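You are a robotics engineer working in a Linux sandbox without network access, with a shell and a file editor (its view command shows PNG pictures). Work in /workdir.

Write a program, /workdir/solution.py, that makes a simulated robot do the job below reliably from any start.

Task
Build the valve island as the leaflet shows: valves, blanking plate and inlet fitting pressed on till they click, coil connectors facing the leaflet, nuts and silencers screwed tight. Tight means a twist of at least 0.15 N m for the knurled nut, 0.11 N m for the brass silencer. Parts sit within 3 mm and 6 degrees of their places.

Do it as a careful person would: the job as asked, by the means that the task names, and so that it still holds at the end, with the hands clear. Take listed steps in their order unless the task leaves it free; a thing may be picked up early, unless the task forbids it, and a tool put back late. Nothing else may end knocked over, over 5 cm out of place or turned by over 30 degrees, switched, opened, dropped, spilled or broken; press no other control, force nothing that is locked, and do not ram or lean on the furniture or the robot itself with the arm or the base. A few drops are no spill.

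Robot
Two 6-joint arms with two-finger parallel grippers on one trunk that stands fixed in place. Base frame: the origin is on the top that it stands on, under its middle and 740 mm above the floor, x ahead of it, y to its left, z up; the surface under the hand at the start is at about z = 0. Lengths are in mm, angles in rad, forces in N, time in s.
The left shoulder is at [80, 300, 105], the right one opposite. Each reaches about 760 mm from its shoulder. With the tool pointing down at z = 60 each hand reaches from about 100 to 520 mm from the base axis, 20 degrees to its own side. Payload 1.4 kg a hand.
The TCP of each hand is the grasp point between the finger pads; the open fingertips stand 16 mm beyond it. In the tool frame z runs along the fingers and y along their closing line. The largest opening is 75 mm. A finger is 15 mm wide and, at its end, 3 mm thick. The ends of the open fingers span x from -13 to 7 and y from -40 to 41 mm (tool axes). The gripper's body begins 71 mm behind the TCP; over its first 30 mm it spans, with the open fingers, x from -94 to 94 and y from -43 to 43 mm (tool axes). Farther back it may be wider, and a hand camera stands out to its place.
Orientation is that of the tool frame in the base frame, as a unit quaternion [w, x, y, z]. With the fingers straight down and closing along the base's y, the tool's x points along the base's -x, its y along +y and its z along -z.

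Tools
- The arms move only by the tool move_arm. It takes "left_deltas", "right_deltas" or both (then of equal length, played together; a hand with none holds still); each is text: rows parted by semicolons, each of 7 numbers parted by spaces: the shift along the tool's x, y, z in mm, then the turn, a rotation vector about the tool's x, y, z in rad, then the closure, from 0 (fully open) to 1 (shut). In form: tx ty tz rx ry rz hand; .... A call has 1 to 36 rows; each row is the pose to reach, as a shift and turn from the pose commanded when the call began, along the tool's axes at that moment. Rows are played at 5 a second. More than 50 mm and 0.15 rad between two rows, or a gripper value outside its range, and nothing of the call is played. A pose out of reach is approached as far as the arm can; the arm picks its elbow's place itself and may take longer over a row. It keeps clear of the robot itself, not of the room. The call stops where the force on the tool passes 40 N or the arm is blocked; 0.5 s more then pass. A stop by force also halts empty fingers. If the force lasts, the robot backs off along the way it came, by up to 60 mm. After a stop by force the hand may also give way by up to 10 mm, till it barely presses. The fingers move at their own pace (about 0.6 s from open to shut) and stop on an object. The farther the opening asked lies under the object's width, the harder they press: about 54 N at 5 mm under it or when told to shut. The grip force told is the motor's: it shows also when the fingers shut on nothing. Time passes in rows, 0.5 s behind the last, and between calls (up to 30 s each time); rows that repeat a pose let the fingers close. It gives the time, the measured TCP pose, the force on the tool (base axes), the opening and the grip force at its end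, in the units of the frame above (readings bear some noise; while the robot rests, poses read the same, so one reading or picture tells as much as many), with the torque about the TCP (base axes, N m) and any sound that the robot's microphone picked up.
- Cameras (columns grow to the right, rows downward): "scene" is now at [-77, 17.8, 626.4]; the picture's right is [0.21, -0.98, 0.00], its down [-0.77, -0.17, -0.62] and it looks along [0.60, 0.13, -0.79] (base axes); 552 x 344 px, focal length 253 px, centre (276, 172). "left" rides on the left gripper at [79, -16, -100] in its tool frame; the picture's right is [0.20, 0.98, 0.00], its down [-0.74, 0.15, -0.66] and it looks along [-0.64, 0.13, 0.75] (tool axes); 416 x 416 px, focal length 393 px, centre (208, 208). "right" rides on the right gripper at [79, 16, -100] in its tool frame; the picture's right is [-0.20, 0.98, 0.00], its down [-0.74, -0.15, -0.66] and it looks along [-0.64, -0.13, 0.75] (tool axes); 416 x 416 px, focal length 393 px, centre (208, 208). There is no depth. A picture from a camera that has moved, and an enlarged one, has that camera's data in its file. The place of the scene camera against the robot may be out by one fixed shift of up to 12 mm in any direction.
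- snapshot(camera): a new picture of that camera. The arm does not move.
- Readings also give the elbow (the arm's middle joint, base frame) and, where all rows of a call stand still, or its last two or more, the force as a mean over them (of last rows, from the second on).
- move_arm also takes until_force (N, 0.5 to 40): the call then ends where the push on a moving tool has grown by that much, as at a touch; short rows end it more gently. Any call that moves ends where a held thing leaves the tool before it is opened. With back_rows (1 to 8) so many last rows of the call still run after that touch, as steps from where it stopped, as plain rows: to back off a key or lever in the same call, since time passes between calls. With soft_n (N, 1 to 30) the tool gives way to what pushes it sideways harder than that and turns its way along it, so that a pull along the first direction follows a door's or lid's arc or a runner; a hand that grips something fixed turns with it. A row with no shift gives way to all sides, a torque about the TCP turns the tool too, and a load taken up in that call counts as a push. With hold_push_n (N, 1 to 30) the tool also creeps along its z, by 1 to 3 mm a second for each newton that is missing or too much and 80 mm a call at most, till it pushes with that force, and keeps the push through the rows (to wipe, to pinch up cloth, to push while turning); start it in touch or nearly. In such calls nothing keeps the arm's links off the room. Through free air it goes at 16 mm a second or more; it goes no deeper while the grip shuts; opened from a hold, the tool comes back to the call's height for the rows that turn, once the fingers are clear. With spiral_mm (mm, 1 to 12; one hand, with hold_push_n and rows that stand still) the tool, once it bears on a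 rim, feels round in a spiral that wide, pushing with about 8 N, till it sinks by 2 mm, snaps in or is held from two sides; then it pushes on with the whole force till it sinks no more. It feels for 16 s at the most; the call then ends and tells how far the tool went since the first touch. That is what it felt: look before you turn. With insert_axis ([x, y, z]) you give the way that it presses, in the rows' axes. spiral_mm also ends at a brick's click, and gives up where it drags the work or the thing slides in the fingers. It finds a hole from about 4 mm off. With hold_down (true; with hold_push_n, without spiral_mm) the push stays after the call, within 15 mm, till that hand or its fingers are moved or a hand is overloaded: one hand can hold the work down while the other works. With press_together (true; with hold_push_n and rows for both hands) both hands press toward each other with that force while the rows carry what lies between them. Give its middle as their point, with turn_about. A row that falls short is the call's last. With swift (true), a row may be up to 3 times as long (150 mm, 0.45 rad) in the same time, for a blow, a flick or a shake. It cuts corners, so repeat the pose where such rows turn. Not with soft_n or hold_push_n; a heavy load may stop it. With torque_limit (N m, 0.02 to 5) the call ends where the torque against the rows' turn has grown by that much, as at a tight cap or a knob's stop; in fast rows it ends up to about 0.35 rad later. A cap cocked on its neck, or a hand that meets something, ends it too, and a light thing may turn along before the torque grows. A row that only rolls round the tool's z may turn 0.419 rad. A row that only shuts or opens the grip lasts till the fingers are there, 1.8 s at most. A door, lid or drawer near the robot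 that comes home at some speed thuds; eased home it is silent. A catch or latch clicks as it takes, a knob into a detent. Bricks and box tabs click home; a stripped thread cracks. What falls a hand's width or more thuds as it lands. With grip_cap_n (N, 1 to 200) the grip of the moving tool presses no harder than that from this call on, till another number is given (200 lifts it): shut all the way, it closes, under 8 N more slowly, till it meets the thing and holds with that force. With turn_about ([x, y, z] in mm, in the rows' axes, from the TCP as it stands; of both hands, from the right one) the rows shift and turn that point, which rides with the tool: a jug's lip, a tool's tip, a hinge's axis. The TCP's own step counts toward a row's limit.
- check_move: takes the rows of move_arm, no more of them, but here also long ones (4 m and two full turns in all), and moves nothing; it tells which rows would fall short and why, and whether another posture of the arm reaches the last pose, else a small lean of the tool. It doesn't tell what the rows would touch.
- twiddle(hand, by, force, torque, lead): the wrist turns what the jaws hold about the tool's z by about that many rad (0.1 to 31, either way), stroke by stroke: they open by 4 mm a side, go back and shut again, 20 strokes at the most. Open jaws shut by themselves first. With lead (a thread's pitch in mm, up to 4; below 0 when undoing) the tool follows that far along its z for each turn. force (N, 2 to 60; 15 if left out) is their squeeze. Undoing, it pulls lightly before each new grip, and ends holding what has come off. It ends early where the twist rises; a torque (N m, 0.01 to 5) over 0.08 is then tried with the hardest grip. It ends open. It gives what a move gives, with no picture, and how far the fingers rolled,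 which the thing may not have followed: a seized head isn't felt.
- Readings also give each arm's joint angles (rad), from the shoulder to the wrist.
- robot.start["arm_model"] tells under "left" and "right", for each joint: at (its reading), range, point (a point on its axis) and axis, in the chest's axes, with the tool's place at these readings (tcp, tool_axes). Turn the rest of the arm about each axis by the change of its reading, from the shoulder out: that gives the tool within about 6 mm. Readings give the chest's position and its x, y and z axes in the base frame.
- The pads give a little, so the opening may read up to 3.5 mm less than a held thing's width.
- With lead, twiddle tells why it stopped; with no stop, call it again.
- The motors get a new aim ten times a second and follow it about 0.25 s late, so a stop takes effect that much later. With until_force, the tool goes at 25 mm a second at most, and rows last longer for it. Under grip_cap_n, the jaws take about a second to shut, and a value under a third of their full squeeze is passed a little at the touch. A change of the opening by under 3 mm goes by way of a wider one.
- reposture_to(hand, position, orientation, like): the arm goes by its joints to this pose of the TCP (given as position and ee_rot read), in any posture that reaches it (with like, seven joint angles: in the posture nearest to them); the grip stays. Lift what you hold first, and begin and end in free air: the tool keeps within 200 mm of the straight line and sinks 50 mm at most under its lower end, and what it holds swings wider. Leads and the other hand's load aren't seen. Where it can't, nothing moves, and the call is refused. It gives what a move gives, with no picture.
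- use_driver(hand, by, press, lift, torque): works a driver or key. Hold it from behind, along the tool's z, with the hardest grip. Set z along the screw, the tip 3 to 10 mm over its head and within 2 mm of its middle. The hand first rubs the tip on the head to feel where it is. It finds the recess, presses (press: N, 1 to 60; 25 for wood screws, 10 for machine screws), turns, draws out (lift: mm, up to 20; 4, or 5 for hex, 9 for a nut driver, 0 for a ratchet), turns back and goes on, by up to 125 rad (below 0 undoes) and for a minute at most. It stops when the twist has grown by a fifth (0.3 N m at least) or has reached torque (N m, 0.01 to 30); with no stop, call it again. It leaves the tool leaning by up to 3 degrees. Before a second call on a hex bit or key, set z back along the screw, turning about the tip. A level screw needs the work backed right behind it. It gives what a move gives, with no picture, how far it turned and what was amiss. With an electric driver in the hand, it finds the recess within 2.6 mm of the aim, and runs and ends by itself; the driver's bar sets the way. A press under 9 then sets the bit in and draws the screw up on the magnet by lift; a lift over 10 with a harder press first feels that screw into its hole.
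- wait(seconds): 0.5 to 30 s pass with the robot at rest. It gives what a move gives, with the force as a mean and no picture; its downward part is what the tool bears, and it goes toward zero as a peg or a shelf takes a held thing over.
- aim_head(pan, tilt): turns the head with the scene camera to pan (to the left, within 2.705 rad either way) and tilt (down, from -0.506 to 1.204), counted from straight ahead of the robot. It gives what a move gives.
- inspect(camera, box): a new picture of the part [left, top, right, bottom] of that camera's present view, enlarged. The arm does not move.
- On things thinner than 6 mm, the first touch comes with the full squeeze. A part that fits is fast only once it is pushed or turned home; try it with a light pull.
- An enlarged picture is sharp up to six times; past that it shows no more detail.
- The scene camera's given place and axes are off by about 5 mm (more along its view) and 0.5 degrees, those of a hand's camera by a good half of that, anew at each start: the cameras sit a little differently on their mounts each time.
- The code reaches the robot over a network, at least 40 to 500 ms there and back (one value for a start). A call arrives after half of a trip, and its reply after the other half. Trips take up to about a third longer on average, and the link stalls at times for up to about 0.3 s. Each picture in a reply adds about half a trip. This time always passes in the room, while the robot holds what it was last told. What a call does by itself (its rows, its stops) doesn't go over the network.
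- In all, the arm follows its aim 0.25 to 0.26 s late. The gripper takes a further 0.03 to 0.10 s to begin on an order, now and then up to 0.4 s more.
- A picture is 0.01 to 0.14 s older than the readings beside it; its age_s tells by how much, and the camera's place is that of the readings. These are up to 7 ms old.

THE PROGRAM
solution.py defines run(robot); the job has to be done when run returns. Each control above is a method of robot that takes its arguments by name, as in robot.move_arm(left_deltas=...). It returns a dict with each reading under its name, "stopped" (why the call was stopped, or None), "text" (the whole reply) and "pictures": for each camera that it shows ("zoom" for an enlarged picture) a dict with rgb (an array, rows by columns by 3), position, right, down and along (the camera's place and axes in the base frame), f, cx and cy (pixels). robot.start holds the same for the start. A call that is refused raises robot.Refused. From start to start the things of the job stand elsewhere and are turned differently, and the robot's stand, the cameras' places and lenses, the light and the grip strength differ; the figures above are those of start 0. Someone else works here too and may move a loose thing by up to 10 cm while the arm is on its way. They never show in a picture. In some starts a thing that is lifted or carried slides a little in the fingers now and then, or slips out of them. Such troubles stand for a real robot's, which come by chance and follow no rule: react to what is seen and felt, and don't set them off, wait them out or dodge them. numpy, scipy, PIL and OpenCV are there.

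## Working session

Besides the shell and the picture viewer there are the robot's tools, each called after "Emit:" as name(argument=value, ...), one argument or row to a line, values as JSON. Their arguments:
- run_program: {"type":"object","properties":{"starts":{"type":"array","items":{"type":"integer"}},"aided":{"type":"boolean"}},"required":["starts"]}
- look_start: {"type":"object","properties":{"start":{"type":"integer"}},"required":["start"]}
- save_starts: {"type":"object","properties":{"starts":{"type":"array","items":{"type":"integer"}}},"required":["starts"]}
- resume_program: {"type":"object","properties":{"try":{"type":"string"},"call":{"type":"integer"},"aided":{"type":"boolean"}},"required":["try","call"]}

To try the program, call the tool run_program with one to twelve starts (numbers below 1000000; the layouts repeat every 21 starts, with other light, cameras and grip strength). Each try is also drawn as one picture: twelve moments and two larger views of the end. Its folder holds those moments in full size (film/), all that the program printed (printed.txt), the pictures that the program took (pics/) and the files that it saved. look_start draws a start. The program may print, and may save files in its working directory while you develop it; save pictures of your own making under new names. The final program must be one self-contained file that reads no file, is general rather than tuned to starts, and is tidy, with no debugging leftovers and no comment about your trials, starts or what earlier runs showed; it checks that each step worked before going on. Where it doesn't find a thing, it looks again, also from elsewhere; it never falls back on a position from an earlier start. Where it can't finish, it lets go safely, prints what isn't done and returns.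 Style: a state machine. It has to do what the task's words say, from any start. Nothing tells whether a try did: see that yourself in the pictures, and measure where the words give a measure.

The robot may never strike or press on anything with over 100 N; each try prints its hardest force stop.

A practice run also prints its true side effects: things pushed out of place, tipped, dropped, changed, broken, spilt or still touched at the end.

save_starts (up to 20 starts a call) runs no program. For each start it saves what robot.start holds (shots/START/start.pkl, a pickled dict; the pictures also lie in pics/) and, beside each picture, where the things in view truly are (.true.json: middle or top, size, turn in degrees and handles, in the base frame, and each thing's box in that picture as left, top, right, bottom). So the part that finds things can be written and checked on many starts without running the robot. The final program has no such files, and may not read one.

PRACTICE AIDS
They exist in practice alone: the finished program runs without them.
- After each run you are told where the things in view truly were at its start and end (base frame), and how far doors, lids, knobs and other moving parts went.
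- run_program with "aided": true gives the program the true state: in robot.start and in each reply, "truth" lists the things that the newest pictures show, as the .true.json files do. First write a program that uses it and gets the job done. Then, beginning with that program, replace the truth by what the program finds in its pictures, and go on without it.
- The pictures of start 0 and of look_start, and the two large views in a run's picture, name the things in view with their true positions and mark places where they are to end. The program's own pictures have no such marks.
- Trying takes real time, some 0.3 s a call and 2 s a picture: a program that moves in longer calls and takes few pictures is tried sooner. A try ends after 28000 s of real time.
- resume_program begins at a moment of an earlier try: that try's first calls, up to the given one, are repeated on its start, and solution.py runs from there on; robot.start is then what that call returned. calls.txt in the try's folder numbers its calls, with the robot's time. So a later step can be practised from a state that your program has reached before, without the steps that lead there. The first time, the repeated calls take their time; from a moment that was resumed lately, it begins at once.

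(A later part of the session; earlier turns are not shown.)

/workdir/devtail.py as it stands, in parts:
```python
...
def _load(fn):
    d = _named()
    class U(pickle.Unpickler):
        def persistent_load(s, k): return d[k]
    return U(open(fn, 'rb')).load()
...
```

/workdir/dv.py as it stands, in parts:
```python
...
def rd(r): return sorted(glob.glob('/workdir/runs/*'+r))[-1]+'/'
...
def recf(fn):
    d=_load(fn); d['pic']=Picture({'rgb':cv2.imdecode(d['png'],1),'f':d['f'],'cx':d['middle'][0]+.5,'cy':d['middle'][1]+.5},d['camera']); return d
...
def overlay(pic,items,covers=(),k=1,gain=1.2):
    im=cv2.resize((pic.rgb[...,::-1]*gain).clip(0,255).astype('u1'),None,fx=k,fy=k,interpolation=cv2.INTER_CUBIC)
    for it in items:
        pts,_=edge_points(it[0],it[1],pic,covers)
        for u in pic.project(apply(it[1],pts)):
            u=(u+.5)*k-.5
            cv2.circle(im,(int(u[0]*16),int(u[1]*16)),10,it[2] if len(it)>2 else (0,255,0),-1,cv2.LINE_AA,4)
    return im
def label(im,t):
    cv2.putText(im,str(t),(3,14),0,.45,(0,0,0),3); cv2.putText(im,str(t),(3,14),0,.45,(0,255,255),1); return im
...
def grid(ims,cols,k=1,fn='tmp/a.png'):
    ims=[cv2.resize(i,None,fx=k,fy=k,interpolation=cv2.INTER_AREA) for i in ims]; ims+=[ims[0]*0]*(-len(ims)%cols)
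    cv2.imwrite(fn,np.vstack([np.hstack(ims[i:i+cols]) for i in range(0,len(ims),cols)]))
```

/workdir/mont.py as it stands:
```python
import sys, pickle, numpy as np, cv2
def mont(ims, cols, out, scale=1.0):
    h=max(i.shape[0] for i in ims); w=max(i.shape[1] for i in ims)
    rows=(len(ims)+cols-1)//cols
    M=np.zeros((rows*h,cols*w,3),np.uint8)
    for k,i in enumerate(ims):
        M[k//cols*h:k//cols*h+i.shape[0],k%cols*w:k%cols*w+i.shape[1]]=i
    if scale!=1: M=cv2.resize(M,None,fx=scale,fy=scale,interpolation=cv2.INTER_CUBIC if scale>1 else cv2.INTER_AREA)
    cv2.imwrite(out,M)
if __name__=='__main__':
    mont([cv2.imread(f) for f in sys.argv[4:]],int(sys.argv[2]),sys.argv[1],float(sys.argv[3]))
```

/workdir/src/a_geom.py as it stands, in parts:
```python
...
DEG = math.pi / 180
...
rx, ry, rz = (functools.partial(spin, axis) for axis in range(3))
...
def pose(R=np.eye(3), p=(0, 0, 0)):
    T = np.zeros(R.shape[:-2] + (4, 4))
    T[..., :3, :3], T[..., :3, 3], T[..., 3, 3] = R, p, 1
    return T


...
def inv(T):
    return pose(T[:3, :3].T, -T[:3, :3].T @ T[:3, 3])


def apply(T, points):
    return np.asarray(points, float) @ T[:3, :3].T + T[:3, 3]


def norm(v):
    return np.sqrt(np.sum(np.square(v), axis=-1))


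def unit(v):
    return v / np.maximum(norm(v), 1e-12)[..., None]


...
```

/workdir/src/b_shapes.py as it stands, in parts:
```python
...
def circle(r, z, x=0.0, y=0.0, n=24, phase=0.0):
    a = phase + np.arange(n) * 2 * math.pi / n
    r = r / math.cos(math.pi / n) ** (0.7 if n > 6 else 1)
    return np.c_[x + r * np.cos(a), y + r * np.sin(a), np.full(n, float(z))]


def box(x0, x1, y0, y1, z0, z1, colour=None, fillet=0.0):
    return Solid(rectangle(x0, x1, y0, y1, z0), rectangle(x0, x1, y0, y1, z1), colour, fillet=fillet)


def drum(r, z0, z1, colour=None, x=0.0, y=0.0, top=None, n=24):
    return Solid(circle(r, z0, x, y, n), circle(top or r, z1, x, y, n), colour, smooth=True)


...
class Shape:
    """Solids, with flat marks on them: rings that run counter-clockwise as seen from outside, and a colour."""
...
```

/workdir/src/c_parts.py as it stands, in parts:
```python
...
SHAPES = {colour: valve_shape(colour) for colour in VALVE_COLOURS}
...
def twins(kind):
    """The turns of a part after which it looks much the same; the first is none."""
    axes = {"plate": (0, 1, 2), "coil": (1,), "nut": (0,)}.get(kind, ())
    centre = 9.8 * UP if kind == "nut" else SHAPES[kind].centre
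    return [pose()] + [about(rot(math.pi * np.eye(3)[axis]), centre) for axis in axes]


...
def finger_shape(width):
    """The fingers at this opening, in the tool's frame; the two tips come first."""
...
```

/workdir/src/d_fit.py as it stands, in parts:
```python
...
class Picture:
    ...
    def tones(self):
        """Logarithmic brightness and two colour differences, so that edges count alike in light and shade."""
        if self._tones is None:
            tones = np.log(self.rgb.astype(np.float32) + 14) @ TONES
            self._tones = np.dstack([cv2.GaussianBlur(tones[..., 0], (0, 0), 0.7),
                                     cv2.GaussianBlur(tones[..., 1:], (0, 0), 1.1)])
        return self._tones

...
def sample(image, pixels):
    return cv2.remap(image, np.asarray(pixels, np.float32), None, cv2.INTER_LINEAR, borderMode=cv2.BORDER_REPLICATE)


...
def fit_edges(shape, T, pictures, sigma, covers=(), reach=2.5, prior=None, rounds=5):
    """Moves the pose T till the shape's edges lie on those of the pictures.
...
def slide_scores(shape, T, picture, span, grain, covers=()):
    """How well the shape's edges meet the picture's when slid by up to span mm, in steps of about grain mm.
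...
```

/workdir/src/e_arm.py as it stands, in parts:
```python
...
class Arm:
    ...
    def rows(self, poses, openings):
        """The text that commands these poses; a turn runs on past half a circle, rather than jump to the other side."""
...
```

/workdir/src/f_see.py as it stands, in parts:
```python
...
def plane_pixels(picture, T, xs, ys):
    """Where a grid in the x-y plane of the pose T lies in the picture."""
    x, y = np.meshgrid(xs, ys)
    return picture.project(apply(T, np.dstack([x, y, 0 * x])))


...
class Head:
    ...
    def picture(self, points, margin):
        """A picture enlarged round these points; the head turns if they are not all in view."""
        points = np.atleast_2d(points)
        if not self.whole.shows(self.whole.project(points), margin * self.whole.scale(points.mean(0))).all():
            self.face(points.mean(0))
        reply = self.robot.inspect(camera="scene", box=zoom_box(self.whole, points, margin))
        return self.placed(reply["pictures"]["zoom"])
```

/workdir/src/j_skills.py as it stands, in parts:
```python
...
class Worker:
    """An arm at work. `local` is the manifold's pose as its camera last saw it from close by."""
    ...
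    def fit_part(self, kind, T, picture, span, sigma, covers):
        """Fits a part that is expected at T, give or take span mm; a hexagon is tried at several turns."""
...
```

```bash
cd /workdir && cat dv.py; cat devtail.py; cat x_stop.py; cat ed.py; ls runs | tail -14; ls runs/040_start88 | sed 's/[0-9]\{4\}//' | sort | uniq -c; df -h /workdir | tail -1
```

```text
"""offline access to the records of dev runs"""
import os; os.environ['OPENBLAS_NUM_THREADS']='1'
import glob
for _f in sorted(glob.glob('/workdir/src/*.py'))+['/workdir/devtail.py']: exec(compile(open(_f).read(),_f,'exec'))
np.set_printoptions(precision=2,suppress=True,linewidth=200)
from mont import mont
def trace(*a): print(*map(_fmt,a))
def show(*a): pass
class _R: Refused=KeyError
_S['robot']=_R
def rd(r): return sorted(glob.glob('/workdir/runs/*'+r))[-1]+'/'
def job(r,n): _R.start=pickle.load(open(rd(r)+'start.pkl','rb')); return _load(rd(r)+'c%04d.pkl'%n)[0]
def recf(fn):
    d=_load(fn); d['pic']=Picture({'rgb':cv2.imdecode(d['png'],1),'f':d['f'],'cx':d['middle'][0]+.5,'cy':d['middle'][1]+.5},d['camera']); return d
def rec(r,n): return recf(glob.glob(rd(r)+'r%04d_*'%n)[0])
def overlay(pic,items,covers=(),k=1,gain=1.2):
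    im=cv2.resize((pic.rgb[...,::-1]*gain).clip(0,255).astype('u1'),None,fx=k,fy=k,interpolation=cv2.INTER_CUBIC)
    for it in items:
        pts,_=edge_points(it[0],it[1],pic,covers)
        for u in pic.project(apply(it[1],pts)):
            u=(u+.5)*k-.5
            cv2.circle(im,(int(u[0]*16),int(u[1]*16)),10,it[2] if len(it)>2 else (0,255,0),-1,cv2.LINE_AA,4)
    return im
def label(im,t):
    cv2.putText(im,str(t),(3,14),0,.45,(0,0,0),3); cv2.putText(im,str(t),(3,14),0,.45,(0,255,255),1); return im
import json
def pics(r,a=0,b=10**9):
    """(call, file) of the saved pictures"""
    fs=sorted(glob.glob(rd(r)+'pics/*.png'),key=lambda f:int(os.path.basename(f).split('_')[0])); fs=[f for f in fs if not os.path.basename(f).startswith('000_')]
    ns=[int(l.split()[0]) for l in open(rd(r)+'calls.txt') if re.search(r's (snapshot|inspect)',l)]
    assert len(ns)==len(fs),(len(ns),len(fs))
    return [(n,f) for n,f in zip(ns,fs) if a<=n<=b]
def picdata(f):
    j=json.load(open(f[:-3]+'json')); j['rgb']=cv2.imread(f)[...,::-1]; return j
def pp(d):
    p=Picture({'rgb':cv2.imdecode(d['png'],1),'f':d['f'],'cx':d['middle'][0]+.5,'cy':d['middle'][1]+.5},d['camera']); p.covers=d['covers']; return p
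def grid(ims,cols,k=1,fn='tmp/a.png'):
    ims=[cv2.resize(i,None,fx=k,fy=k,interpolation=cv2.INTER_AREA) for i in ims]; ims+=[ims[0]*0]*(-len(ims)%cols)
    cv2.imwrite(fn,np.vstack([np.hstack(ims[i:i+cols]) for i in range(0,len(ims),cols)]))


# ---------------- development only ----------------
import os, pickle, time, traceback, sys
_LOG = []; _S = {'n': 0, 'pic': 0, 't': 0, 'rec': []}
def _fmt(a):
    if isinstance(a, (float, np.floating)): return '%.2f' % a
    if isinstance(a, np.ndarray): return '[' + ' '.join('%.1f' % v for v in a.ravel()) + ']'
    if isinstance(a, (list, tuple)): return '(' + ' '.join(map(_fmt, a)) + ')'
    return str(a)
def trace(*a):
    if not _LOG: _LOG.append(open('log.txt', 'w'))
    print(*map(_fmt, a), file=_LOG[0], flush=True)
def d6(d): return np.r_[d[:3], d[3:] / DEG]
def _pd(pic): return {'png': cv2.imencode('.png', pic.rgb)[1], 'f': pic.f, 'middle': pic.middle, 'camera': pic.camera, 'covers': getattr(pic, 'covers', [])}
def show(name, pic, items, covers=()):
    if name == 'stray':
        _dump({'pics': [_pd(p) for p in pic], 'args': covers, 'poses': [T for _, T in items], 'truth': _S.get('truth'), 'M': _S['job'].world.M}, 's%04d.pkl' % _S['n'])
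        for i, p in enumerate(pic): show('stray%d' % i, p, items)
        return
    im = (pic.rgb[..., ::-1] * 1.2).clip(0, 255).astype('u1').copy()
    for shape, T in items:
        for u in pic.project(apply(T, edge_points(shape, T, pic, covers)[0])):
            cv2.circle(im, (int(u[0] * 16), int(u[1] * 16)), 10, (0, 255, 0), -1, cv2.LINE_AA, 4)
    t = '%d %s' % (_S['n'], name)
    cv2.putText(im, t, (3, 14), 0, .45, (0, 0, 0), 3); cv2.putText(im, t, (3, 14), 0, .45, (0, 255, 255), 1)
    cv2.imwrite('o%04d_%s.jpg' % (_S['n'], name), im)
    _dump({'name': name, 'png': cv2.imencode('.png', pic.rgb)[1], 'f': pic.f, 'middle': pic.middle, 'camera': pic.camera,
           'poses': [T for _, T in items], 'kinds': [next((k for k in SHAPES if SHAPES[k] is s), None) for s, _ in items],
           'tool': _S['job'].arm.tool, 'width': _S['job'].arm.width, 'truth': _S.get('truth')}, 'r%04d_%s.pkl' % (_S['n'], name))
def _named():
    g = globals(); d = {k: v for k, v in g.items() if isinstance(v, (Shape, type)) and getattr(v, '__module__', __name__) == Shape.__module__ or k in ('Thread', 'State')}
    d.update({'S_' + k: v for k, v in SHAPES.items()}); d['robot'] = _S.get('robot'); return d
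def _dump(o, fn):
    ids = {id(v): k for k, v in _named().items() if v is not None}
    with open(fn, 'wb') as f:
        class P(pickle.Pickler):
            def persistent_id(s, x): return ids.get(id(x))
        P(f).dump(o)
def _load(fn):
    d = _named()
    class U(pickle.Unpickler):
        def persistent_load(s, k): return d[k]
    return U(open(fn, 'rb')).load()
class _Stop(BaseException): pass
class _Spy:
    def __init__(s, robot): s._r = robot; s.start = robot.start; s.Refused = robot.Refused
    def __getattr__(s, k):
        f = getattr(s._r, k)
        def g(**kw):
            _S['n'] += 1
            try: r = f(**kw)
            except s.Refused as e: trace('   #%d' % _S['n'], k, 'REFUSED', str(e)[:200]); raise
            if r.get('truth'): _S['truth'] = r['truth']
            _S['t'] = r.get('time_s', _S['t'])
            if k not in ('snapshot', 'inspect'):
                h = kw.get('hand') or ('right' if 'right_deltas' in kw else 'left')
                x = ' | '.join(l for l in r['text'].split('\n') if not l.startswith(('right_', 'left_', 'chest', 'head', 'time_s', 'stops so far')) and 'joints allow' not in l)
                trace('   #%d' % _S['n'], k, kw.get(h + '_deltas', '').count(';') + 1, 't', r.get('time_s'), 'F', r.get(h + '_ft_force'), 'M', r.get(h + '_moment'), 'w', r.get(h + '_gripper_width'), r.get(h + '_grasp_force'), r.get(h + '_position'))
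                if x.strip(): trace('  !%d' % _S['n'], x[:300])
            return r
        return g
def checkpoint(job, state):
    _S['job'] = job; job.head.whole._tones = None
    trace('==', _S['n'], 't%d' % _S['t'], state.name, job.slot or '', '| cpu', int(time.process_time()), 'MB', __import__('resource').getrusage(0).ru_maxrss // 1024)
    _dump((job, state.name), 'c%04d.pkl' % _S['n'])
    if HOOK(job, state): raise _Stop()
def run(robot):
    robot = _S['robot'] = _Spy(robot)
    try:
        if RESUME:
            d = '/workdir/runs/%s/' % RESUME[0]
            robot.start = pickle.load(open(d + 'start.pkl', 'rb')); _S['n'] = RESUME[1]
            job, name = _load(d + 'c%04d.pkl' % RESUME[1]); state = State[RESUME[2] if len(RESUME) > 2 else name]
        else:
            job, state = Job(robot), State.FIND_MANIFOLD
        pickle.dump(robot.start, open('start.pkl', 'wb')); _S['job'] = job
        job.run(state)
    except _Stop: trace('stopped by hook')
    except Exception: trace(traceback.format_exc()); print(traceback.format_exc()[-300:])
_rec=Job.recover
def _recover(job):
    _S['recs']=_S.get('recs',0)+1
    if _S['recs']>MAXREC: raise _Stop()
    return _rec(job)
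Job.recover=_recover
MAXREC=9
def sub(fn,a,b):
    import glob
    fn=glob.glob('/workdir/src/%s_*'%fn)[0] if len(fn)==1 else '/workdir/'+fn
    s=open(fn).read(); assert s.count(a)>=1,(fn,a); open(fn,'w').write(s.replace(a,b))
def between(fn,a,b,new):
    """replace from the start of a up to (not including) b"""
    import glob
    fn=glob.glob('/workdir/src/%s_*'%fn)[0] if len(fn)==1 else '/workdir/'+fn
    s=open(fn).read(); i=s.index(a); j=s.index(b,i+1) if b else len(s); open(fn,'w').write(s[:i]+new+s[j:])
039_start8
039_start9
040_start100
040_start106
040_start111
040_start114
040_start118
040_start63
040_start66
040_start71
040_start78
040_start86
040_start88
040_start94
     91 c.pkl
      1 calls.txt
      1 film
      1 film.png
      1 log.txt
     20 o_examine.jpg
      1 o_finger0.jpg
      1 o_finger1.jpg
     21 o_island.jpg
     30 o_load.jpg
     27 o_locate.jpg
      8 o_peer.jpg
     10 o_seated.jpg
     52 o_sight.jpg
     14 o_stray0.jpg
     14 o_stray1.jpg
     14 o_stray2.jpg
      1 pics
      1 printed.txt
     20 r_examine.pkl
      1 r_finger0.pkl
      1 r_finger1.pkl
     21 r_island.pkl
     30 r_load.pkl
     27 r_locate.pkl
      8 r_peer.pkl
     10 r_seated.pkl
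     52 r_sight.pkl
     14 r_stray0.pkl
     14 r_stray1.pkl
     14 r_stray2.pkl
     14 s.pkl
      1 solution.py
      1 start.pkl
/dev/vda        252G  8.4G   73G  11% /
```

```bash
cd /workdir && cat src/f_see.py; grep -n "^def \|^class \|^    def " src/a_geom.py src/b_shapes.py | cut -d: -f3- | tr '\n' ';' | sed 's/  */ /g'
```

```text
# ----------------------------------------------------------------------------------------------------------
# Finding the manifold and reading the leaflet
# ----------------------------------------------------------------------------------------------------------

def plane_pixels(picture, T, xs, ys):
    """Where a grid in the x-y plane of the pose T lies in the picture."""
    x, y = np.meshgrid(xs, ys)
    return picture.project(apply(T, np.dstack([x, y, 0 * x])))


def search(shape, T, picture, point, span, turns=(0,), covers=(), grain=1.5):
    """The pose near T, turned about the vertical through a point and slid in the picture, that fits best."""
    found = []
    for turn in turns:
        turned = about(rz(turn), point) @ T
        scores, slides = slide_scores(shape, turned, picture, span, grain, covers)
        best = np.unravel_index(scores.argmax(), scores.shape)
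        found.append((scores[best], swing(turned, picture, point, slides[best])))
    return max(found, key=lambda f: f[0])[1]


def spot_manifold(picture):
    """A rough pose of the manifold, up to a half turn, from its row of dark gaskets; None if there is no such row."""
    grain = 4.0
    xs, ys = np.arange(-200, 1000, grain), np.arange(-800, 800, grain)
    plan = sample(picture.tones[..., 0], plane_pixels(picture, shift(z=DECK), xs, ys))
    grid = np.dstack(np.meshgrid(*[np.arange(-38, 39) * grain] * 2))
    found = []
    for yaw in np.arange(0, math.pi, 5 * DEG):
        along, across = np.abs(grid @ rz(yaw)[:2, :2]).transpose(2, 0, 1)
        pitch = STATIONS[1] - STATIONS[0]
        inside = ((along < 2.5 * pitch + 8) & (across < 32)).astype(np.float32)
        stripes = inside * np.clip(-3 * np.cos(2 * math.pi * along / pitch), -1, 1).astype(np.float32)
        stripes -= inside * stripes.sum() / inside.sum()
        match, mean, square = (cv2.filter2D(image, -1, kernel / inside.sum())
                               for image, kernel in ((plan, stripes), (plan, inside), (plan * plan, inside)))
        match /= np.sqrt(np.maximum(square - mean * mean, 0) + 0.02)
        row, column = np.unravel_index(match.argmax(), match.shape)
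        found.append((match.max(), pose(rz(yaw), (xs[column], ys[row], 0))))
    match, T = max(found, key=lambda f: f[0])
    return T if match > 0.45 else None


def fit_manifold(picture, rough):
    """The manifold's pose from one that spot_manifold gave, or None."""
    middle, fits = apply(rough, DECK * UP), []
    for turn, level in itertools.product((0, math.pi), (DECK - 14, DECK, DECK + 14)):
        T = shift(*(picture.on_level(picture.project(middle), level) - middle)) @ rough @ pose(rz(turn)) @ shift(-STATIONS[2])
        T = fit_edges(MANIFOLD, T, [picture], [20, 20, 4, 0.005, 0.005, 0.1], reach=12, rounds=7).T
        fits.append(fit_edges(MANIFOLD, T, [picture], [20, 20, 10, 0.004, 0.004, 0.1], reach=4))
    best = max(fits, key=lambda f: f.support)
    trace("manifold", [f.support for f in fits])
    return best.T if best.support > 0.7 else None


def on_table(T, picture, point):
    """T levelled, and moved along the line of sight to one of its points till it stands on the table."""
    R = rz(yaw_of(T))
    return pose(R, picture.on_level(picture.project(apply(T, point)), point[2]) - R @ point)


def find_rack(picture, M):
    """The pose of the empty rack that is screwed down between the manifold and the leaflet, or None."""
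    top, fits = RACK.high * UP, []
    for x in (-100, 0, 100):
        guess = M @ shift(x, 120)
        T = on_table(search(RACK, guess, picture, apply(guess, top), 55, grain=3), picture, top)
        fits.append(fit_edges(RACK, T, [picture], [10, 10, 0.5, 0.003, 0.003, 0.05], reach=6))
    best = max(fits, key=lambda f: f.support)
    trace("rack", [f.support for f in fits], (inv(M) @ best.T)[:3, 3])
    return best.T if best.support > 0.6 else None


def find_leaflet(picture, M):
    """The pose of the sheet that leans behind the manifold, or None."""
    fits = []
    for x in (0, -100, 100):
        guess = M @ pose(rx(SHEET_SLOPE), (x, 230, 5))
        T = search(SHEET, guess, picture, apply(guess, SHEET.centre), 90, np.arange(-12, 13, 6) * DEG, grain=8)
        T = pose(rz(yaw_of(T)) @ rx(SHEET_SLOPE), picture.on_level(picture.project(T[:3, 3]), 5))
        fits.append(fit_edges(SHEET, T, [picture], [40, 40, 3, 0.01, 0.01, 0.2], reach=25, rounds=8))
    best = max(fits, key=lambda f: f.support)
    return best.T if best.support > 0.75 else None


def read_order(picture, sheet):
    """The kinds of part on the five stations as the leaflet's view from above has them, or None."""
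    panel = sample(picture.tones, plane_pixels(picture, sheet, np.arange(90, 204, 0.4), np.arange(88, 42, -0.4)))
    panel = cv2.GaussianBlur(panel - np.median(panel, (0, 1)), (0, 0), 1.5)
    ink = cv2.morphologyEx(np.uint8(panel[..., 0] < -0.15), cv2.MORPH_OPEN, np.ones((11, 11)))
    count, _, boxes, _ = cv2.connectedComponentsWithStats(ink)
    if count < 2:
        return None
    left, top, width, height, _ = max(boxes[1:], key=lambda b: b[4])
    spots = [left + width / 2 - 0.5, top + height / 2 - 0.5] + np.c_[STATIONS, np.full(5, 13)] * width / 414
    tones = sample(panel, spots[None])[0, :, 1:]
    inks = {"blue": (-0.7, -0.05), "red": (0.7, -0.35), "green": (-0.2, 0.4), "yellow": (0.8, 0.2), "plate": (0, 0)}
    misfits = sorted((norm(tones - [inks[kind] for kind in order]).sum(), order) for order in itertools.permutations(inks))
    return misfits[0][1] if misfits[1][0] - misfits[0][0] > 0.15 and 200 < width < 250 else None


class Head:
    """The scene camera."""

    def __init__(self, robot):
        self.robot, self.whole = robot, Picture(robot.start["pictures"]["scene"])
        self.correction, self.table = pose(), None

    def placed(self, data):
        picture = Picture(data)
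        picture.camera = self.correction @ picture.camera
        return picture

    def face(self, point):
        way = point - self.whole.eye
        self.robot.aim_head(pan=float(np.clip(math.atan2(way[1], way[0]), -2.0, 2.0)),
                            tilt=min(math.atan2(-way[2], norm(way[:2])), 1.2))
        self.whole = self.placed(self.robot.snapshot(camera="scene")["pictures"]["scene"])
        return self.whole

    def picture(self, points, margin):
        """A picture enlarged round these points; the head turns if they are not all in view."""
        points = np.atleast_2d(points)
        if not self.whole.shows(self.whole.project(points), margin * self.whole.scale(points.mean(0))).all():
            self.face(points.mean(0))
        reply = self.robot.inspect(camera="scene", box=zoom_box(self.whole, points, margin))
        return self.placed(reply["pictures"]["zoom"])
def spin(axis, a):;def rot(vector):;def rotvec(T):;def pose(R=np.eye(3), p=(0, 0, 0)):;def shift(x=0.0, y=0.0, z=0.0):;def inv(T):;def apply(T, points):;def norm(v):;def unit(v):;def wrap(a):;def yaw_of(T):;def about(R, point):;def nudge(T, d):;def offset(T, origin):;def apart(A, B, lever=50.0):;def spun_like(T, model):;def align(a, b):;class Solid:; def __init__(self, low, high, colour=None, smooth=False, fillet=0.0):; def moved(self, T):; def facing(self, eye):; def seen_edges(self, eye):; def hides(self, points, eye, grow):;def rectangle(x0, x1, y0, y1, z):;def circle(r, z, x=0.0, y=0.0, n=24, phase=0.0):;def box(x0, x1, y0, y1, z0, z1, colour=None, fillet=0.0):;def drum(r, z0, z1, colour=None, x=0.0, y=0.0, top=None, n=24):;def hexagon(flats, z0, z1, colour):;class Shape:; def __init__(self, solids, marks=()):; def rim(self):; def distance(self, points):; def seen_marks(self, eye):; def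 seen_edges(self, eye):; def hides(self, points, eye, grow):;class Outline:; def __init__(self, lines):; def seen_edges(self, eye):; def hides(self, points, eye, grow):;def gap(things, others, most=30.0):;def lowest(things):;
```

```bash
cd /workdir && cat > tmp/w.py <<'E'
exec(open("dv.py").read())
ims=[];rows=[]
for f in sorted(glob.glob('runs/0[34][09]_*/r*_locate.pkl')):
    try: d=recf(f)
    except Exception as e: continue
    if d['kinds'][0]!='coil': continue
    T=d['poses'][0]; p=d['pic']; eye=apply(inv(T),p.eye)
    t=[t for t in d['truth'] or [] if 'coil' in t['name']]
    t=min(t,key=lambda t:norm(t['centre']-apply(T,SHAPES['coil'].centre))) if t else None
    face=T@pose(rx(math.pi/2),(0,-22,0))
    px=plane_pixels(p,face,np.arange(-12,12.1,.4),np.arange(28,-.1,-.4))
    im=(sample(p.rgb,px)[...,::-1]*2.).clip(0,255).astype('u1').copy()
    rows.append((f[5:-11].replace('_start','_').replace('/r',' '),unit(eye-[0,-22,14])[1],t and t['tilt'],math.acos(T[2,2])/DEG))
    cv2.putText(im,str(len(ims)),(1,9),0,.3,(0,255,255),1)
    ims.append(im)
print(len(rows))
print([(i,r[0],round(r[1],2),r[2],round(r[3])) for i,r in enumerate(rows) if r[1]>-0.3 or r[2] and r[2]>10])
grid(ims,22,1)
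E
./py tmp/w.py
```

```text
150
[(13, '039_10 0618', np.float64(0.7), 0, 1), (14, '039_10 0621', np.float64(0.73), 0, 1), (19, '039_10 0727', np.float64(0.84), 0, 0), (20, '039_10 0731', np.float64(0.91), 0, 0), (23, '039_13 0535', np.float64(0.21), 0, 2), (24, '039_13 0542', np.float64(0.23), 0, 3), (30, '039_13 0688', np.float64(0.96), 0, 0), (31, '039_13 0693', np.float64(0.99), 0, 1), (34, '039_4 0071', np.float64(0.41), 0, 1), (35, '039_4 0091', np.float64(0.78), 0, 1), (36, '039_4 0095', np.float64(0.81), 0, 1), (45, '039_8 0673', np.float64(0.32), 0, 0), (46, '039_8 0686', np.float64(0.24), 0, 1), (47, '039_8 0690', np.float64(0.27), 0, 2), (48, '039_8 0717', np.float64(-0.19), 0, 1), (49, '039_8 0720', np.float64(-0.19), 0, 1), (58, '039_9 0659', np.float64(0.66), 0, 1), (59, '039_9 0662', np.float64(0.72), 0, 1), (69, '040_100 0364', np.float64(0.33), 0, 1), (70, '040_100 0367', np.float64(0.36), 0, 2), (75, '040_100 0574', np.float64(0.57), 90, 89), (76, '040_100 0583', np.float64(0.43), 90, 90), (79, '040_106 0411', np.float64(0.07), 0, 1), (80, '040_106 0414', np.float64(0.04), 0, 1), (81, '040_106 0441', np.float64(0.58), 0, 1), (82, '040_106 0444', np.float64(0.63), 0, 1), (85, '040_106 0623', np.float64(0.6), 0, 1), (86, '040_106 0626', np.float64(0.63), 0, 1), (91, '040_111 0147', np.float64(0.58), 0, 1), (92, '040_111 0335', np.float64(0.95), 0, 0), (93, '040_111 0340', np.float64(0.98), 0, 1), (98, '040_114 0299', np.float64(0.56), 0, 1), (99, '040_114 0302', np.float64(0.61), 0, 1), (104, '040_86 0146', np.float64(0.61), 0, 1), (107, '040_86 0374', np.float64(0.05), 90, 69), (108, '040_86 0383', np.float64(0.06), 90, 69), (109, '040_86 0407', np.float64(-0.58), 180, 0), (110, '040_86 0410', np.float64(-0.64), 180, 0), (111, '040_86 0445', np.float64(0.81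), 0, 1), (112, '040_86 0449', np.float64(0.85), 0, 0), (115, '040_86 0503', np.float64(0.21), 90, 88), (116, '040_86 0510', np.float64(0.23), 90, 89), (119, '040_88 0063', np.float64(0.26), 0, 1), (122, '040_88 0280', np.float64(0.94), 90, 91), (123, '040_88 0283', np.float64(0.92), 90, 91), (124, '040_88 0315', np.float64(1.0), 90, 92), (125, '040_88 0318', np.float64(1.0), 90, 90), (130, '040_88 0532', np.float64(0.79), 0, 0), (131, '040_88 0535', np.float64(0.83), 0, 0), (136, '040_94 0314', np.float64(-0.42), 90, 91), (137, '040_94 0318', np.float64(-0.48), 90, 90), (138, '040_94 0340', np.float64(0.28), 90, 89), (139, '040_94 0343', np.float64(0.27), 90, 89), (140, '040_94 0365', np.float64(-0.55), 180, 1), (141, '040_94 0368', np.float64(-0.6), 180, 2), (142, '040_94 0397', np.float64(0.67), 0, 1), (143, '040_94 0402', np.float64(0.74), 0, 1), (146, '040_94 0462', np.float64(0.57), 0, 1), (147, '040_94 0465', np.float64(0.62), 0, 2)]
```

View /workdir/tmp/a.png

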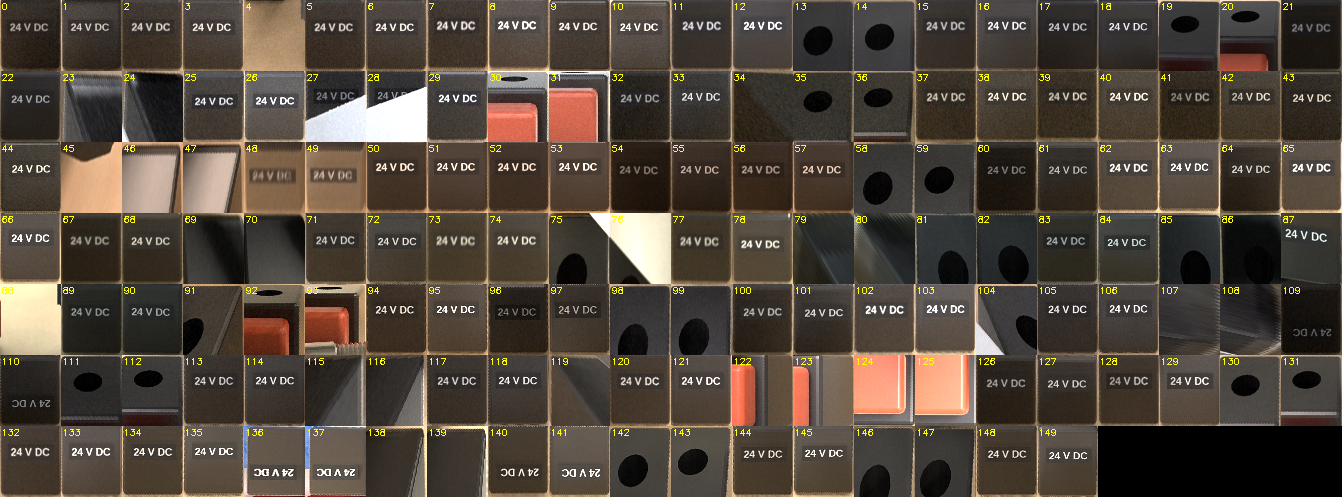

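```bash
cd /workdir && cat > tmp/w.py <<'E'
exec(open("dv.py").read())
def lettering(picture,T):
    face = T @ pose(rx(math.pi / 2), (0, -22, 17.8))
    band = sample(picture.tones[..., 0], plane_pixels(picture, face, np.arange(-7, 7, 0.4), np.arange(-1.2, 1.3, 0.4)))
    return np.median(np.abs(np.diff(band)).max(0)) * (unit(apply(inv(face), picture.eye))[2] > 0.3)
R=[];N=[];ims=[]
w=Worker(None,None)
for f in sorted(glob.glob('runs/0[34][09]_*/r*_locate.pkl')):
    d=recf(f); k=d['kinds'][0]; T=d['poses'][0]; p=d['pic']; name=f[5:-11].replace('_start','_').replace('/r',' ')
    if k=='coil':
        a,b=(lettering(p,T@t) for t in twins('coil'))
        if a: R.append((round(float(b/a),2),round(float(a),3),name))
    if k=='nut':
        t=[t for t in d['truth'] or [] if 'nut' in t['name']]
        t=min(t,key=lambda t:norm(t['centre']-apply(T,SHAPES['nut'].centre))) if t else None
        cov=[(finger_shape(round(d['width'],1)),d['tool'],1.5)]
        s=[w.fit_part('nut',T@tw,p,6,[4,4,4,.012,.012,.12],cov) for tw in twins('nut')]
        N.append((round(s[1].support-s[0].support,2),round(s[0].support,2),name,t and t['tilt'],round(math.acos(T[2,2])/DEG)))
        if N[-1][0]>-.05: ims.append(label(overlay(p,[(SHAPES['nut'],s[0].T),(SHAPES['nut'],s[1].T,(0,0,255))],cov),name))
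R.sort(); print(R[-12:], np.median([r[0] for r in R]))
N.sort(); print(len(N),np.percentile([n[0] for n in N],[10,50,80])); print(*map(_fmt,N[-16:]),sep='\n')
grid(ims[:18],6,.55)
E
./py tmp/w.py
```

```text
[(0.13, 0.502, '039_4 0573'), (0.15, 0.491, '039_13 0724'), (0.15, 0.521, '039_4 0654'), (0.15, 0.526, '039_0 0683'), (0.96, 0.032, '039_0 0747'), (1.17, 0.007, '040_106 0667'), (7.71, 0.058, '040_86 0407'), (12.29, 0.051, '040_86 0410'), (41.06, 0.017, '040_94 0365'), (67.99, 0.013, '040_94 0368'), (72.6, 0.008, '040_94 0314'), (77.55, 0.01, '040_94 0318')] 0.05
63 [-0.44 -0.34 -0.23]
(-0.26 0.99 040_100 0154 0 0)
(-0.25 0.85 040_86 0668 90 87)
(-0.25 0.86 039_0 1229 0 1)
(-0.21 0.88 039_4 0739 0 0)
(-0.16 0.59 039_4 0730 0 0)
(-0.15 0.65 040_86 0665 90 86)
(-0.13 0.71 040_94 0573 180 174)
(-0.13 0.80 039_9 1505 90 89)
(-0.11 0.57 039_9 1172 0 1)
(-0.09 0.79 039_9 1509 90 89)
(-0.07 0.22 040_106 0143 0 0)
(-0.07 0.84 040_88 0642 180 0)
(0.00 0.00 039_10 1104 0 0)
(0.03 0.08 040_114 0434 0 0)
(0.07 0.45 040_86 0621 49 121)
(0.20 0.40 040_86 0629 49 121)
```

View /workdir/tmp/a.png

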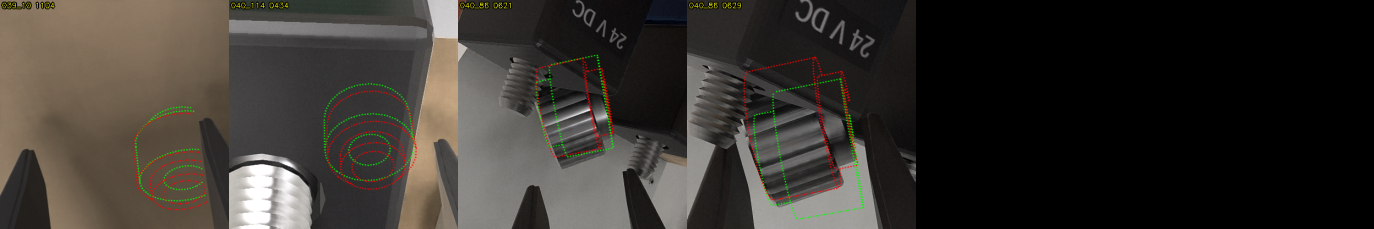

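```bash
cd /workdir && cat > tmp/w.py <<'E'
exec(open("dv.py").read())
w=Worker(None,None); ims=[]
for r,a,b in (('040_start88',636,655),('040_start94',570,585),('040_start100',150,158)):
  for f in sorted(glob.glob(rd(r)+'r*_lo*.pkl')):
    n=int(os.path.basename(f)[1:5])
    if not a<=n<=b: continue
    d=recf(f); T=d['poses'][0]; p=d['pic']
    cov=[(finger_shape(round(d['width'],1)),d['tool'],1.5)]
    s=[w.fit_part('nut',T@tw,p,6,[4,4,4,.012,.012,.12],cov) for tw in twins('nut')]
    ims.append(label(overlay(p,[(SHAPES['nut'],s[0].T),(SHAPES['nut'],s[1].T,(0,0,255))],cov),'%s %d %.2f %.2f'%(r[9:],n,s[0].support,s[1].support)))
grid(ims[:12],4,.8)
E
./py tmp/w.py
```

```text
(no output)
```

View /workdir/tmp/a.png

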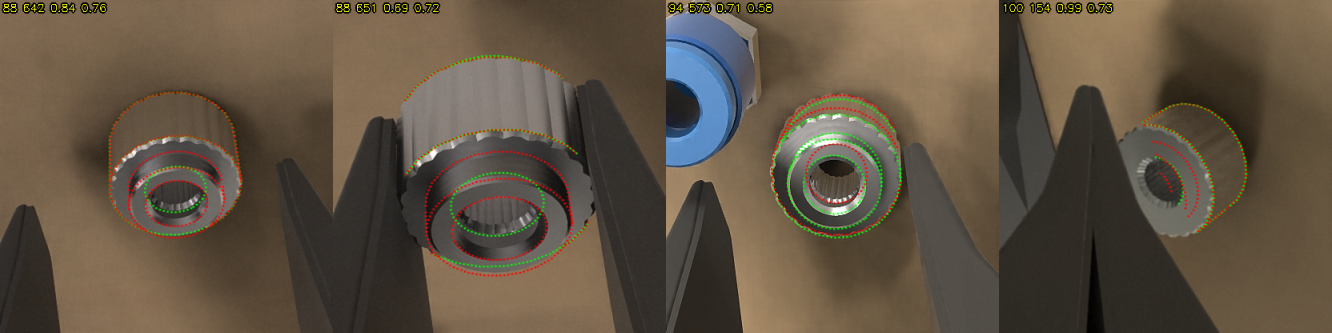

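```bash
cd /workdir && cat > tmp/w.py <<'E'
exec(open("dv.py").read())
N=[];ims=[]
for r,ri in ((8,5.2),(7.8,5.6)):
  COLLAR=Shape([drum(r,0,4)],[(circle(ri,0)[::-1],'black')]); N=[]
  for f in sorted(glob.glob('runs/0[34][0569]_*/r*_locate.pkl')):
    try: d=recf(f)
    except Exception: continue
    k=d['kinds'][0]; T=d['poses'][0]; p=d['pic']; name=f[5:-11].replace('_start','_').replace('/r',' ')
    if k=='nut':
        t=[t for t in d['truth'] or [] if 'nut' in t['name']]
        t=min(t,key=lambda t:norm(t['centre']-apply(T,SHAPES['nut'].centre))) if t else None
        cov=[(finger_shape(round(d['width'],1)),d['tool'],1.5)]
        if fit_edges(SHAPES['nut'],T,[p],[.3,.3,.3,.01,.01,.01],cov,1,rounds=2).support<.5: continue
        s=[fit_edges(COLLAR,T@tw,[p],[.3,.3,.3,.01,.01,.01],cov+[(SHAPES['nut'],T@tw,-.5)],1,rounds=3) for tw in twins('nut')]
        v=[x.support*x.count/(x.count+15) for x in s]
        N.append((round(v[1],2),round(v[0],2),s[1].count,s[0].count,name,t and t['tilt'],round(math.acos(T[2,2])/DEG)))
  N.sort(); print(len(N),np.percentile([n[0] for n in N],[10,50,80])); print(*map(_fmt,N[-9:]),sep='\n')
E
./py tmp/w.py
```

```text
67 [0.11 0.16 0.26]
(0.34 0.61 128 29 039_0 1229 0 1)
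(0.35 0.67 119 31 039_9 1382 0 2)
(0.37 0.64 123 30 039_8 0889 0 0)
(0.38 0.00 155 0 039_4 0739 0 0)
(0.44 0.59 81 85 036_4 1030 0 90)
(0.44 0.59 123 29 039_0 1133 0 1)
(0.50 0.57 45 103 036_4 1024 0 90)
(0.51 0.46 85 59 040_86 0629 49 121)
(0.58 0.31 148 17 040_88 0642 180 0)
67 [0.11 0.17 0.24]
(0.27 0.61 119 31 039_4 1027 0 2)
(0.32 0.62 118 30 036_4 1055 0 1)
(0.33 0.64 120 30 039_9 1382 0 2)
(0.34 0.64 123 29 039_0 1133 0 1)
(0.40 0.00 156 0 039_4 0739 0 0)
(0.40 0.58 75 83 036_4 1030 0 90)
(0.45 0.61 45 104 036_4 1024 0 90)
(0.52 0.46 83 56 040_86 0629 49 121)
(0.58 0.29 148 16 040_88 0642 180 0)
```

```bash
cd /workdir && cat > tmp/w.py <<'E'
exec(open("dv.py").read())
D=[]
for f in sorted(glob.glob('runs/0[34][0569]_*/r*_locate.pkl'))+glob.glob('runs/040_start88/r06[5-9]*_load.pkl'):
    try: d=recf(f)
    except Exception: continue
    if d['kinds'][0]=='nut': D.append((f,d))
for r,ri,g in ((8,5.2,.3),(7.8,5.6,.3),(7.8,5.6,.5),(7.8,5.6,.2)):
  COLLAR=Shape([drum(r,0,4)],[(circle(ri,0)[::-1],'black')]); N=[]
  for f,d in D:
        T=d['poses'][0]; p=d['pic']; name=f[5:-11].replace('_start','_').replace('/r',' ')
        t=[t for t in d['truth'] or [] if 'nut' in t['name']]
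        t=min(t,key=lambda t:norm(t['centre']-apply(T,SHAPES['nut'].centre))) if t else None
        cov=[(finger_shape(round(d['width'],1)),d['tool'],1.5)]
        if fit_edges(SHAPES['nut'],T,[p],[.3,.3,.3,.01,.01,.01],cov,1,rounds=2).support<.5: continue
        if '94 0573' in name: T=T@twins('nut')[1]
        v=[float(slide_scores(COLLAR,T@tw,p,.1,g,cov+[(SHAPES['nut'],T@tw,-.5)])[0].max()) for tw in twins('nut')]
        N.append((round(v[1],2),round(v[0],2),name,t and t['tilt'],round(math.acos(T[2,2])/DEG)))
  N.sort(); print(len(N),np.percentile([n[0] for n in N],[10,50,80])); print(*map(_fmt,N[-9:]),sep=' ')
E
./py tmp/w.py
```

```text
70 [0.05 0.07 0.12]
(0.14 0.20 040_86 0629 49 121) (0.14 0.39 040_100 0154 0 0) (0.16 0.49 039_4 1027 0 2) (0.18 0.50 036_4 1055 0 1) (0.21 0.47 039_9 1382 0 2) (0.31 0.33 040_88 0642 180 0) (0.32 0.35 040_88 06 180 1) (0.37 0.20 040_88 06 179 0) (0.44 0.00 040_94 0573 180 6)
70 [0.04 0.07 0.11]
(0.14 0.22 036_4 1030 0 90) (0.16 0.47 039_4 1027 0 2) (0.17 0.51 036_4 1055 0 1) (0.18 0.17 040_86 0629 49 121) (0.20 0.48 039_9 1382 0 2) (0.27 0.00 040_88 0642 180 0) (0.33 0.32 040_88 06 180 1) (0.34 0.22 040_88 06 179 0) (0.41 0.00 040_94 0573 180 6)
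70 [0.09 0.13 0.17]
(0.19 0.55 040_94 0612 90 90) (0.20 0.49 036_4 1055 0 1) (0.21 0.55 040_88 06 1 1) (0.24 0.54 040_94 0609 90 90) (0.29 0.47 039_9 1382 0 2) (0.31 0.38 040_88 06 180 1) (0.32 0.00 040_88 0642 180 0) (0.35 0.26 040_88 06 179 0) (0.40 0.00 040_94 0573 180 6)
70 [0.03 0.06 0.09]
(0.11 0.50 040_88 06 1 1) (0.11 0.51 036_4 1055 0 1) (0.16 0.12 040_86 0629 49 121) (0.16 0.47 039_4 1027 0 2) (0.20 0.00 040_88 0642 180 0) (0.20 0.48 039_9 1382 0 2) (0.29 0.23 040_88 06 179 0) (0.29 0.27 040_88 06 180 1) (0.37 0.00 040_94 0573 180 6)
```

```bash
cd /workdir && cat > tmp/w.py <<'E'
exec(open("dv.py").read())
D=[]
for f in sorted(glob.glob('runs/0[34][09]_*/r*_locate.pkl')):
    try: d=recf(f)
    except Exception: continue
    if d['kinds'][0]=='coil': D.append((f,d))
for g in (.8,1.2,1.6):
  S=Shape([box(-7.5, 7.5, -22.1, -22, 16.3, 19.3)]); N=[]
  for f,d in D:
        T=d['poses'][0]; p=d['pic']; name=f[5:-11].replace('_start','_').replace('/r',' ')
        cov=[(finger_shape(round(d['width'],1)),d['tool'],1.5)]
        v=[float(slide_scores(S,T@tw,p,.1,g,cov+[(SHAPES['coil'],T@tw,-.5)])[0].max()) for tw in twins('coil')]
        N.append((round(v[1],2),round(v[0],2),name))
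  N.sort(); print(len(N),np.percentile([n[1] for n in N if n[1]],[5,10,50,80])); print(*map(_fmt,N[-10:]),sep=' ')
E
./py tmp/w.py
```

```text
150 [0.07 0.28 0.34 0.37]
(0.30 0.29 039_13 0608) (0.31 0.05 040_86 0410) (0.31 0.33 040_100 0540) (0.35 0.05 040_86 0407) (0.36 0.42 039_8 0720) (0.38 0.07 040_94 0365) (0.41 0.07 040_94 0318) (0.42 0.43 039_8 0717) (0.45 0.06 040_94 0314) (0.54 0.62 040_106 0414)
150 [0.11 0.24 0.33 0.37]
(0.36 0.32 040_100 0501) (0.36 0.32 040_114 0326) (0.37 0.33 040_100 0618) (0.38 0.32 039_10 0757) (0.38 0.33 040_100 0540) (0.39 0.36 040_88 0342) (0.44 0.35 039_13 0608) (0.54 0.40 039_8 0720) (0.56 0.47 039_8 0717) (0.56 0.66 040_106 0414)
150 [0.18 0.21 0.32 0.37]
(0.42 0.38 039_9 0682) (0.43 0.32 040_88 0338) (0.44 0.30 040_100 0540) (0.44 0.39 039_13 0724) (0.44 0.41 039_13 0728) (0.46 0.34 040_88 0342) (0.49 0.67 040_106 0414) (0.51 0.48 039_13 0608) (0.57 0.48 039_8 0720) (0.58 0.47 039_8 0717)
```

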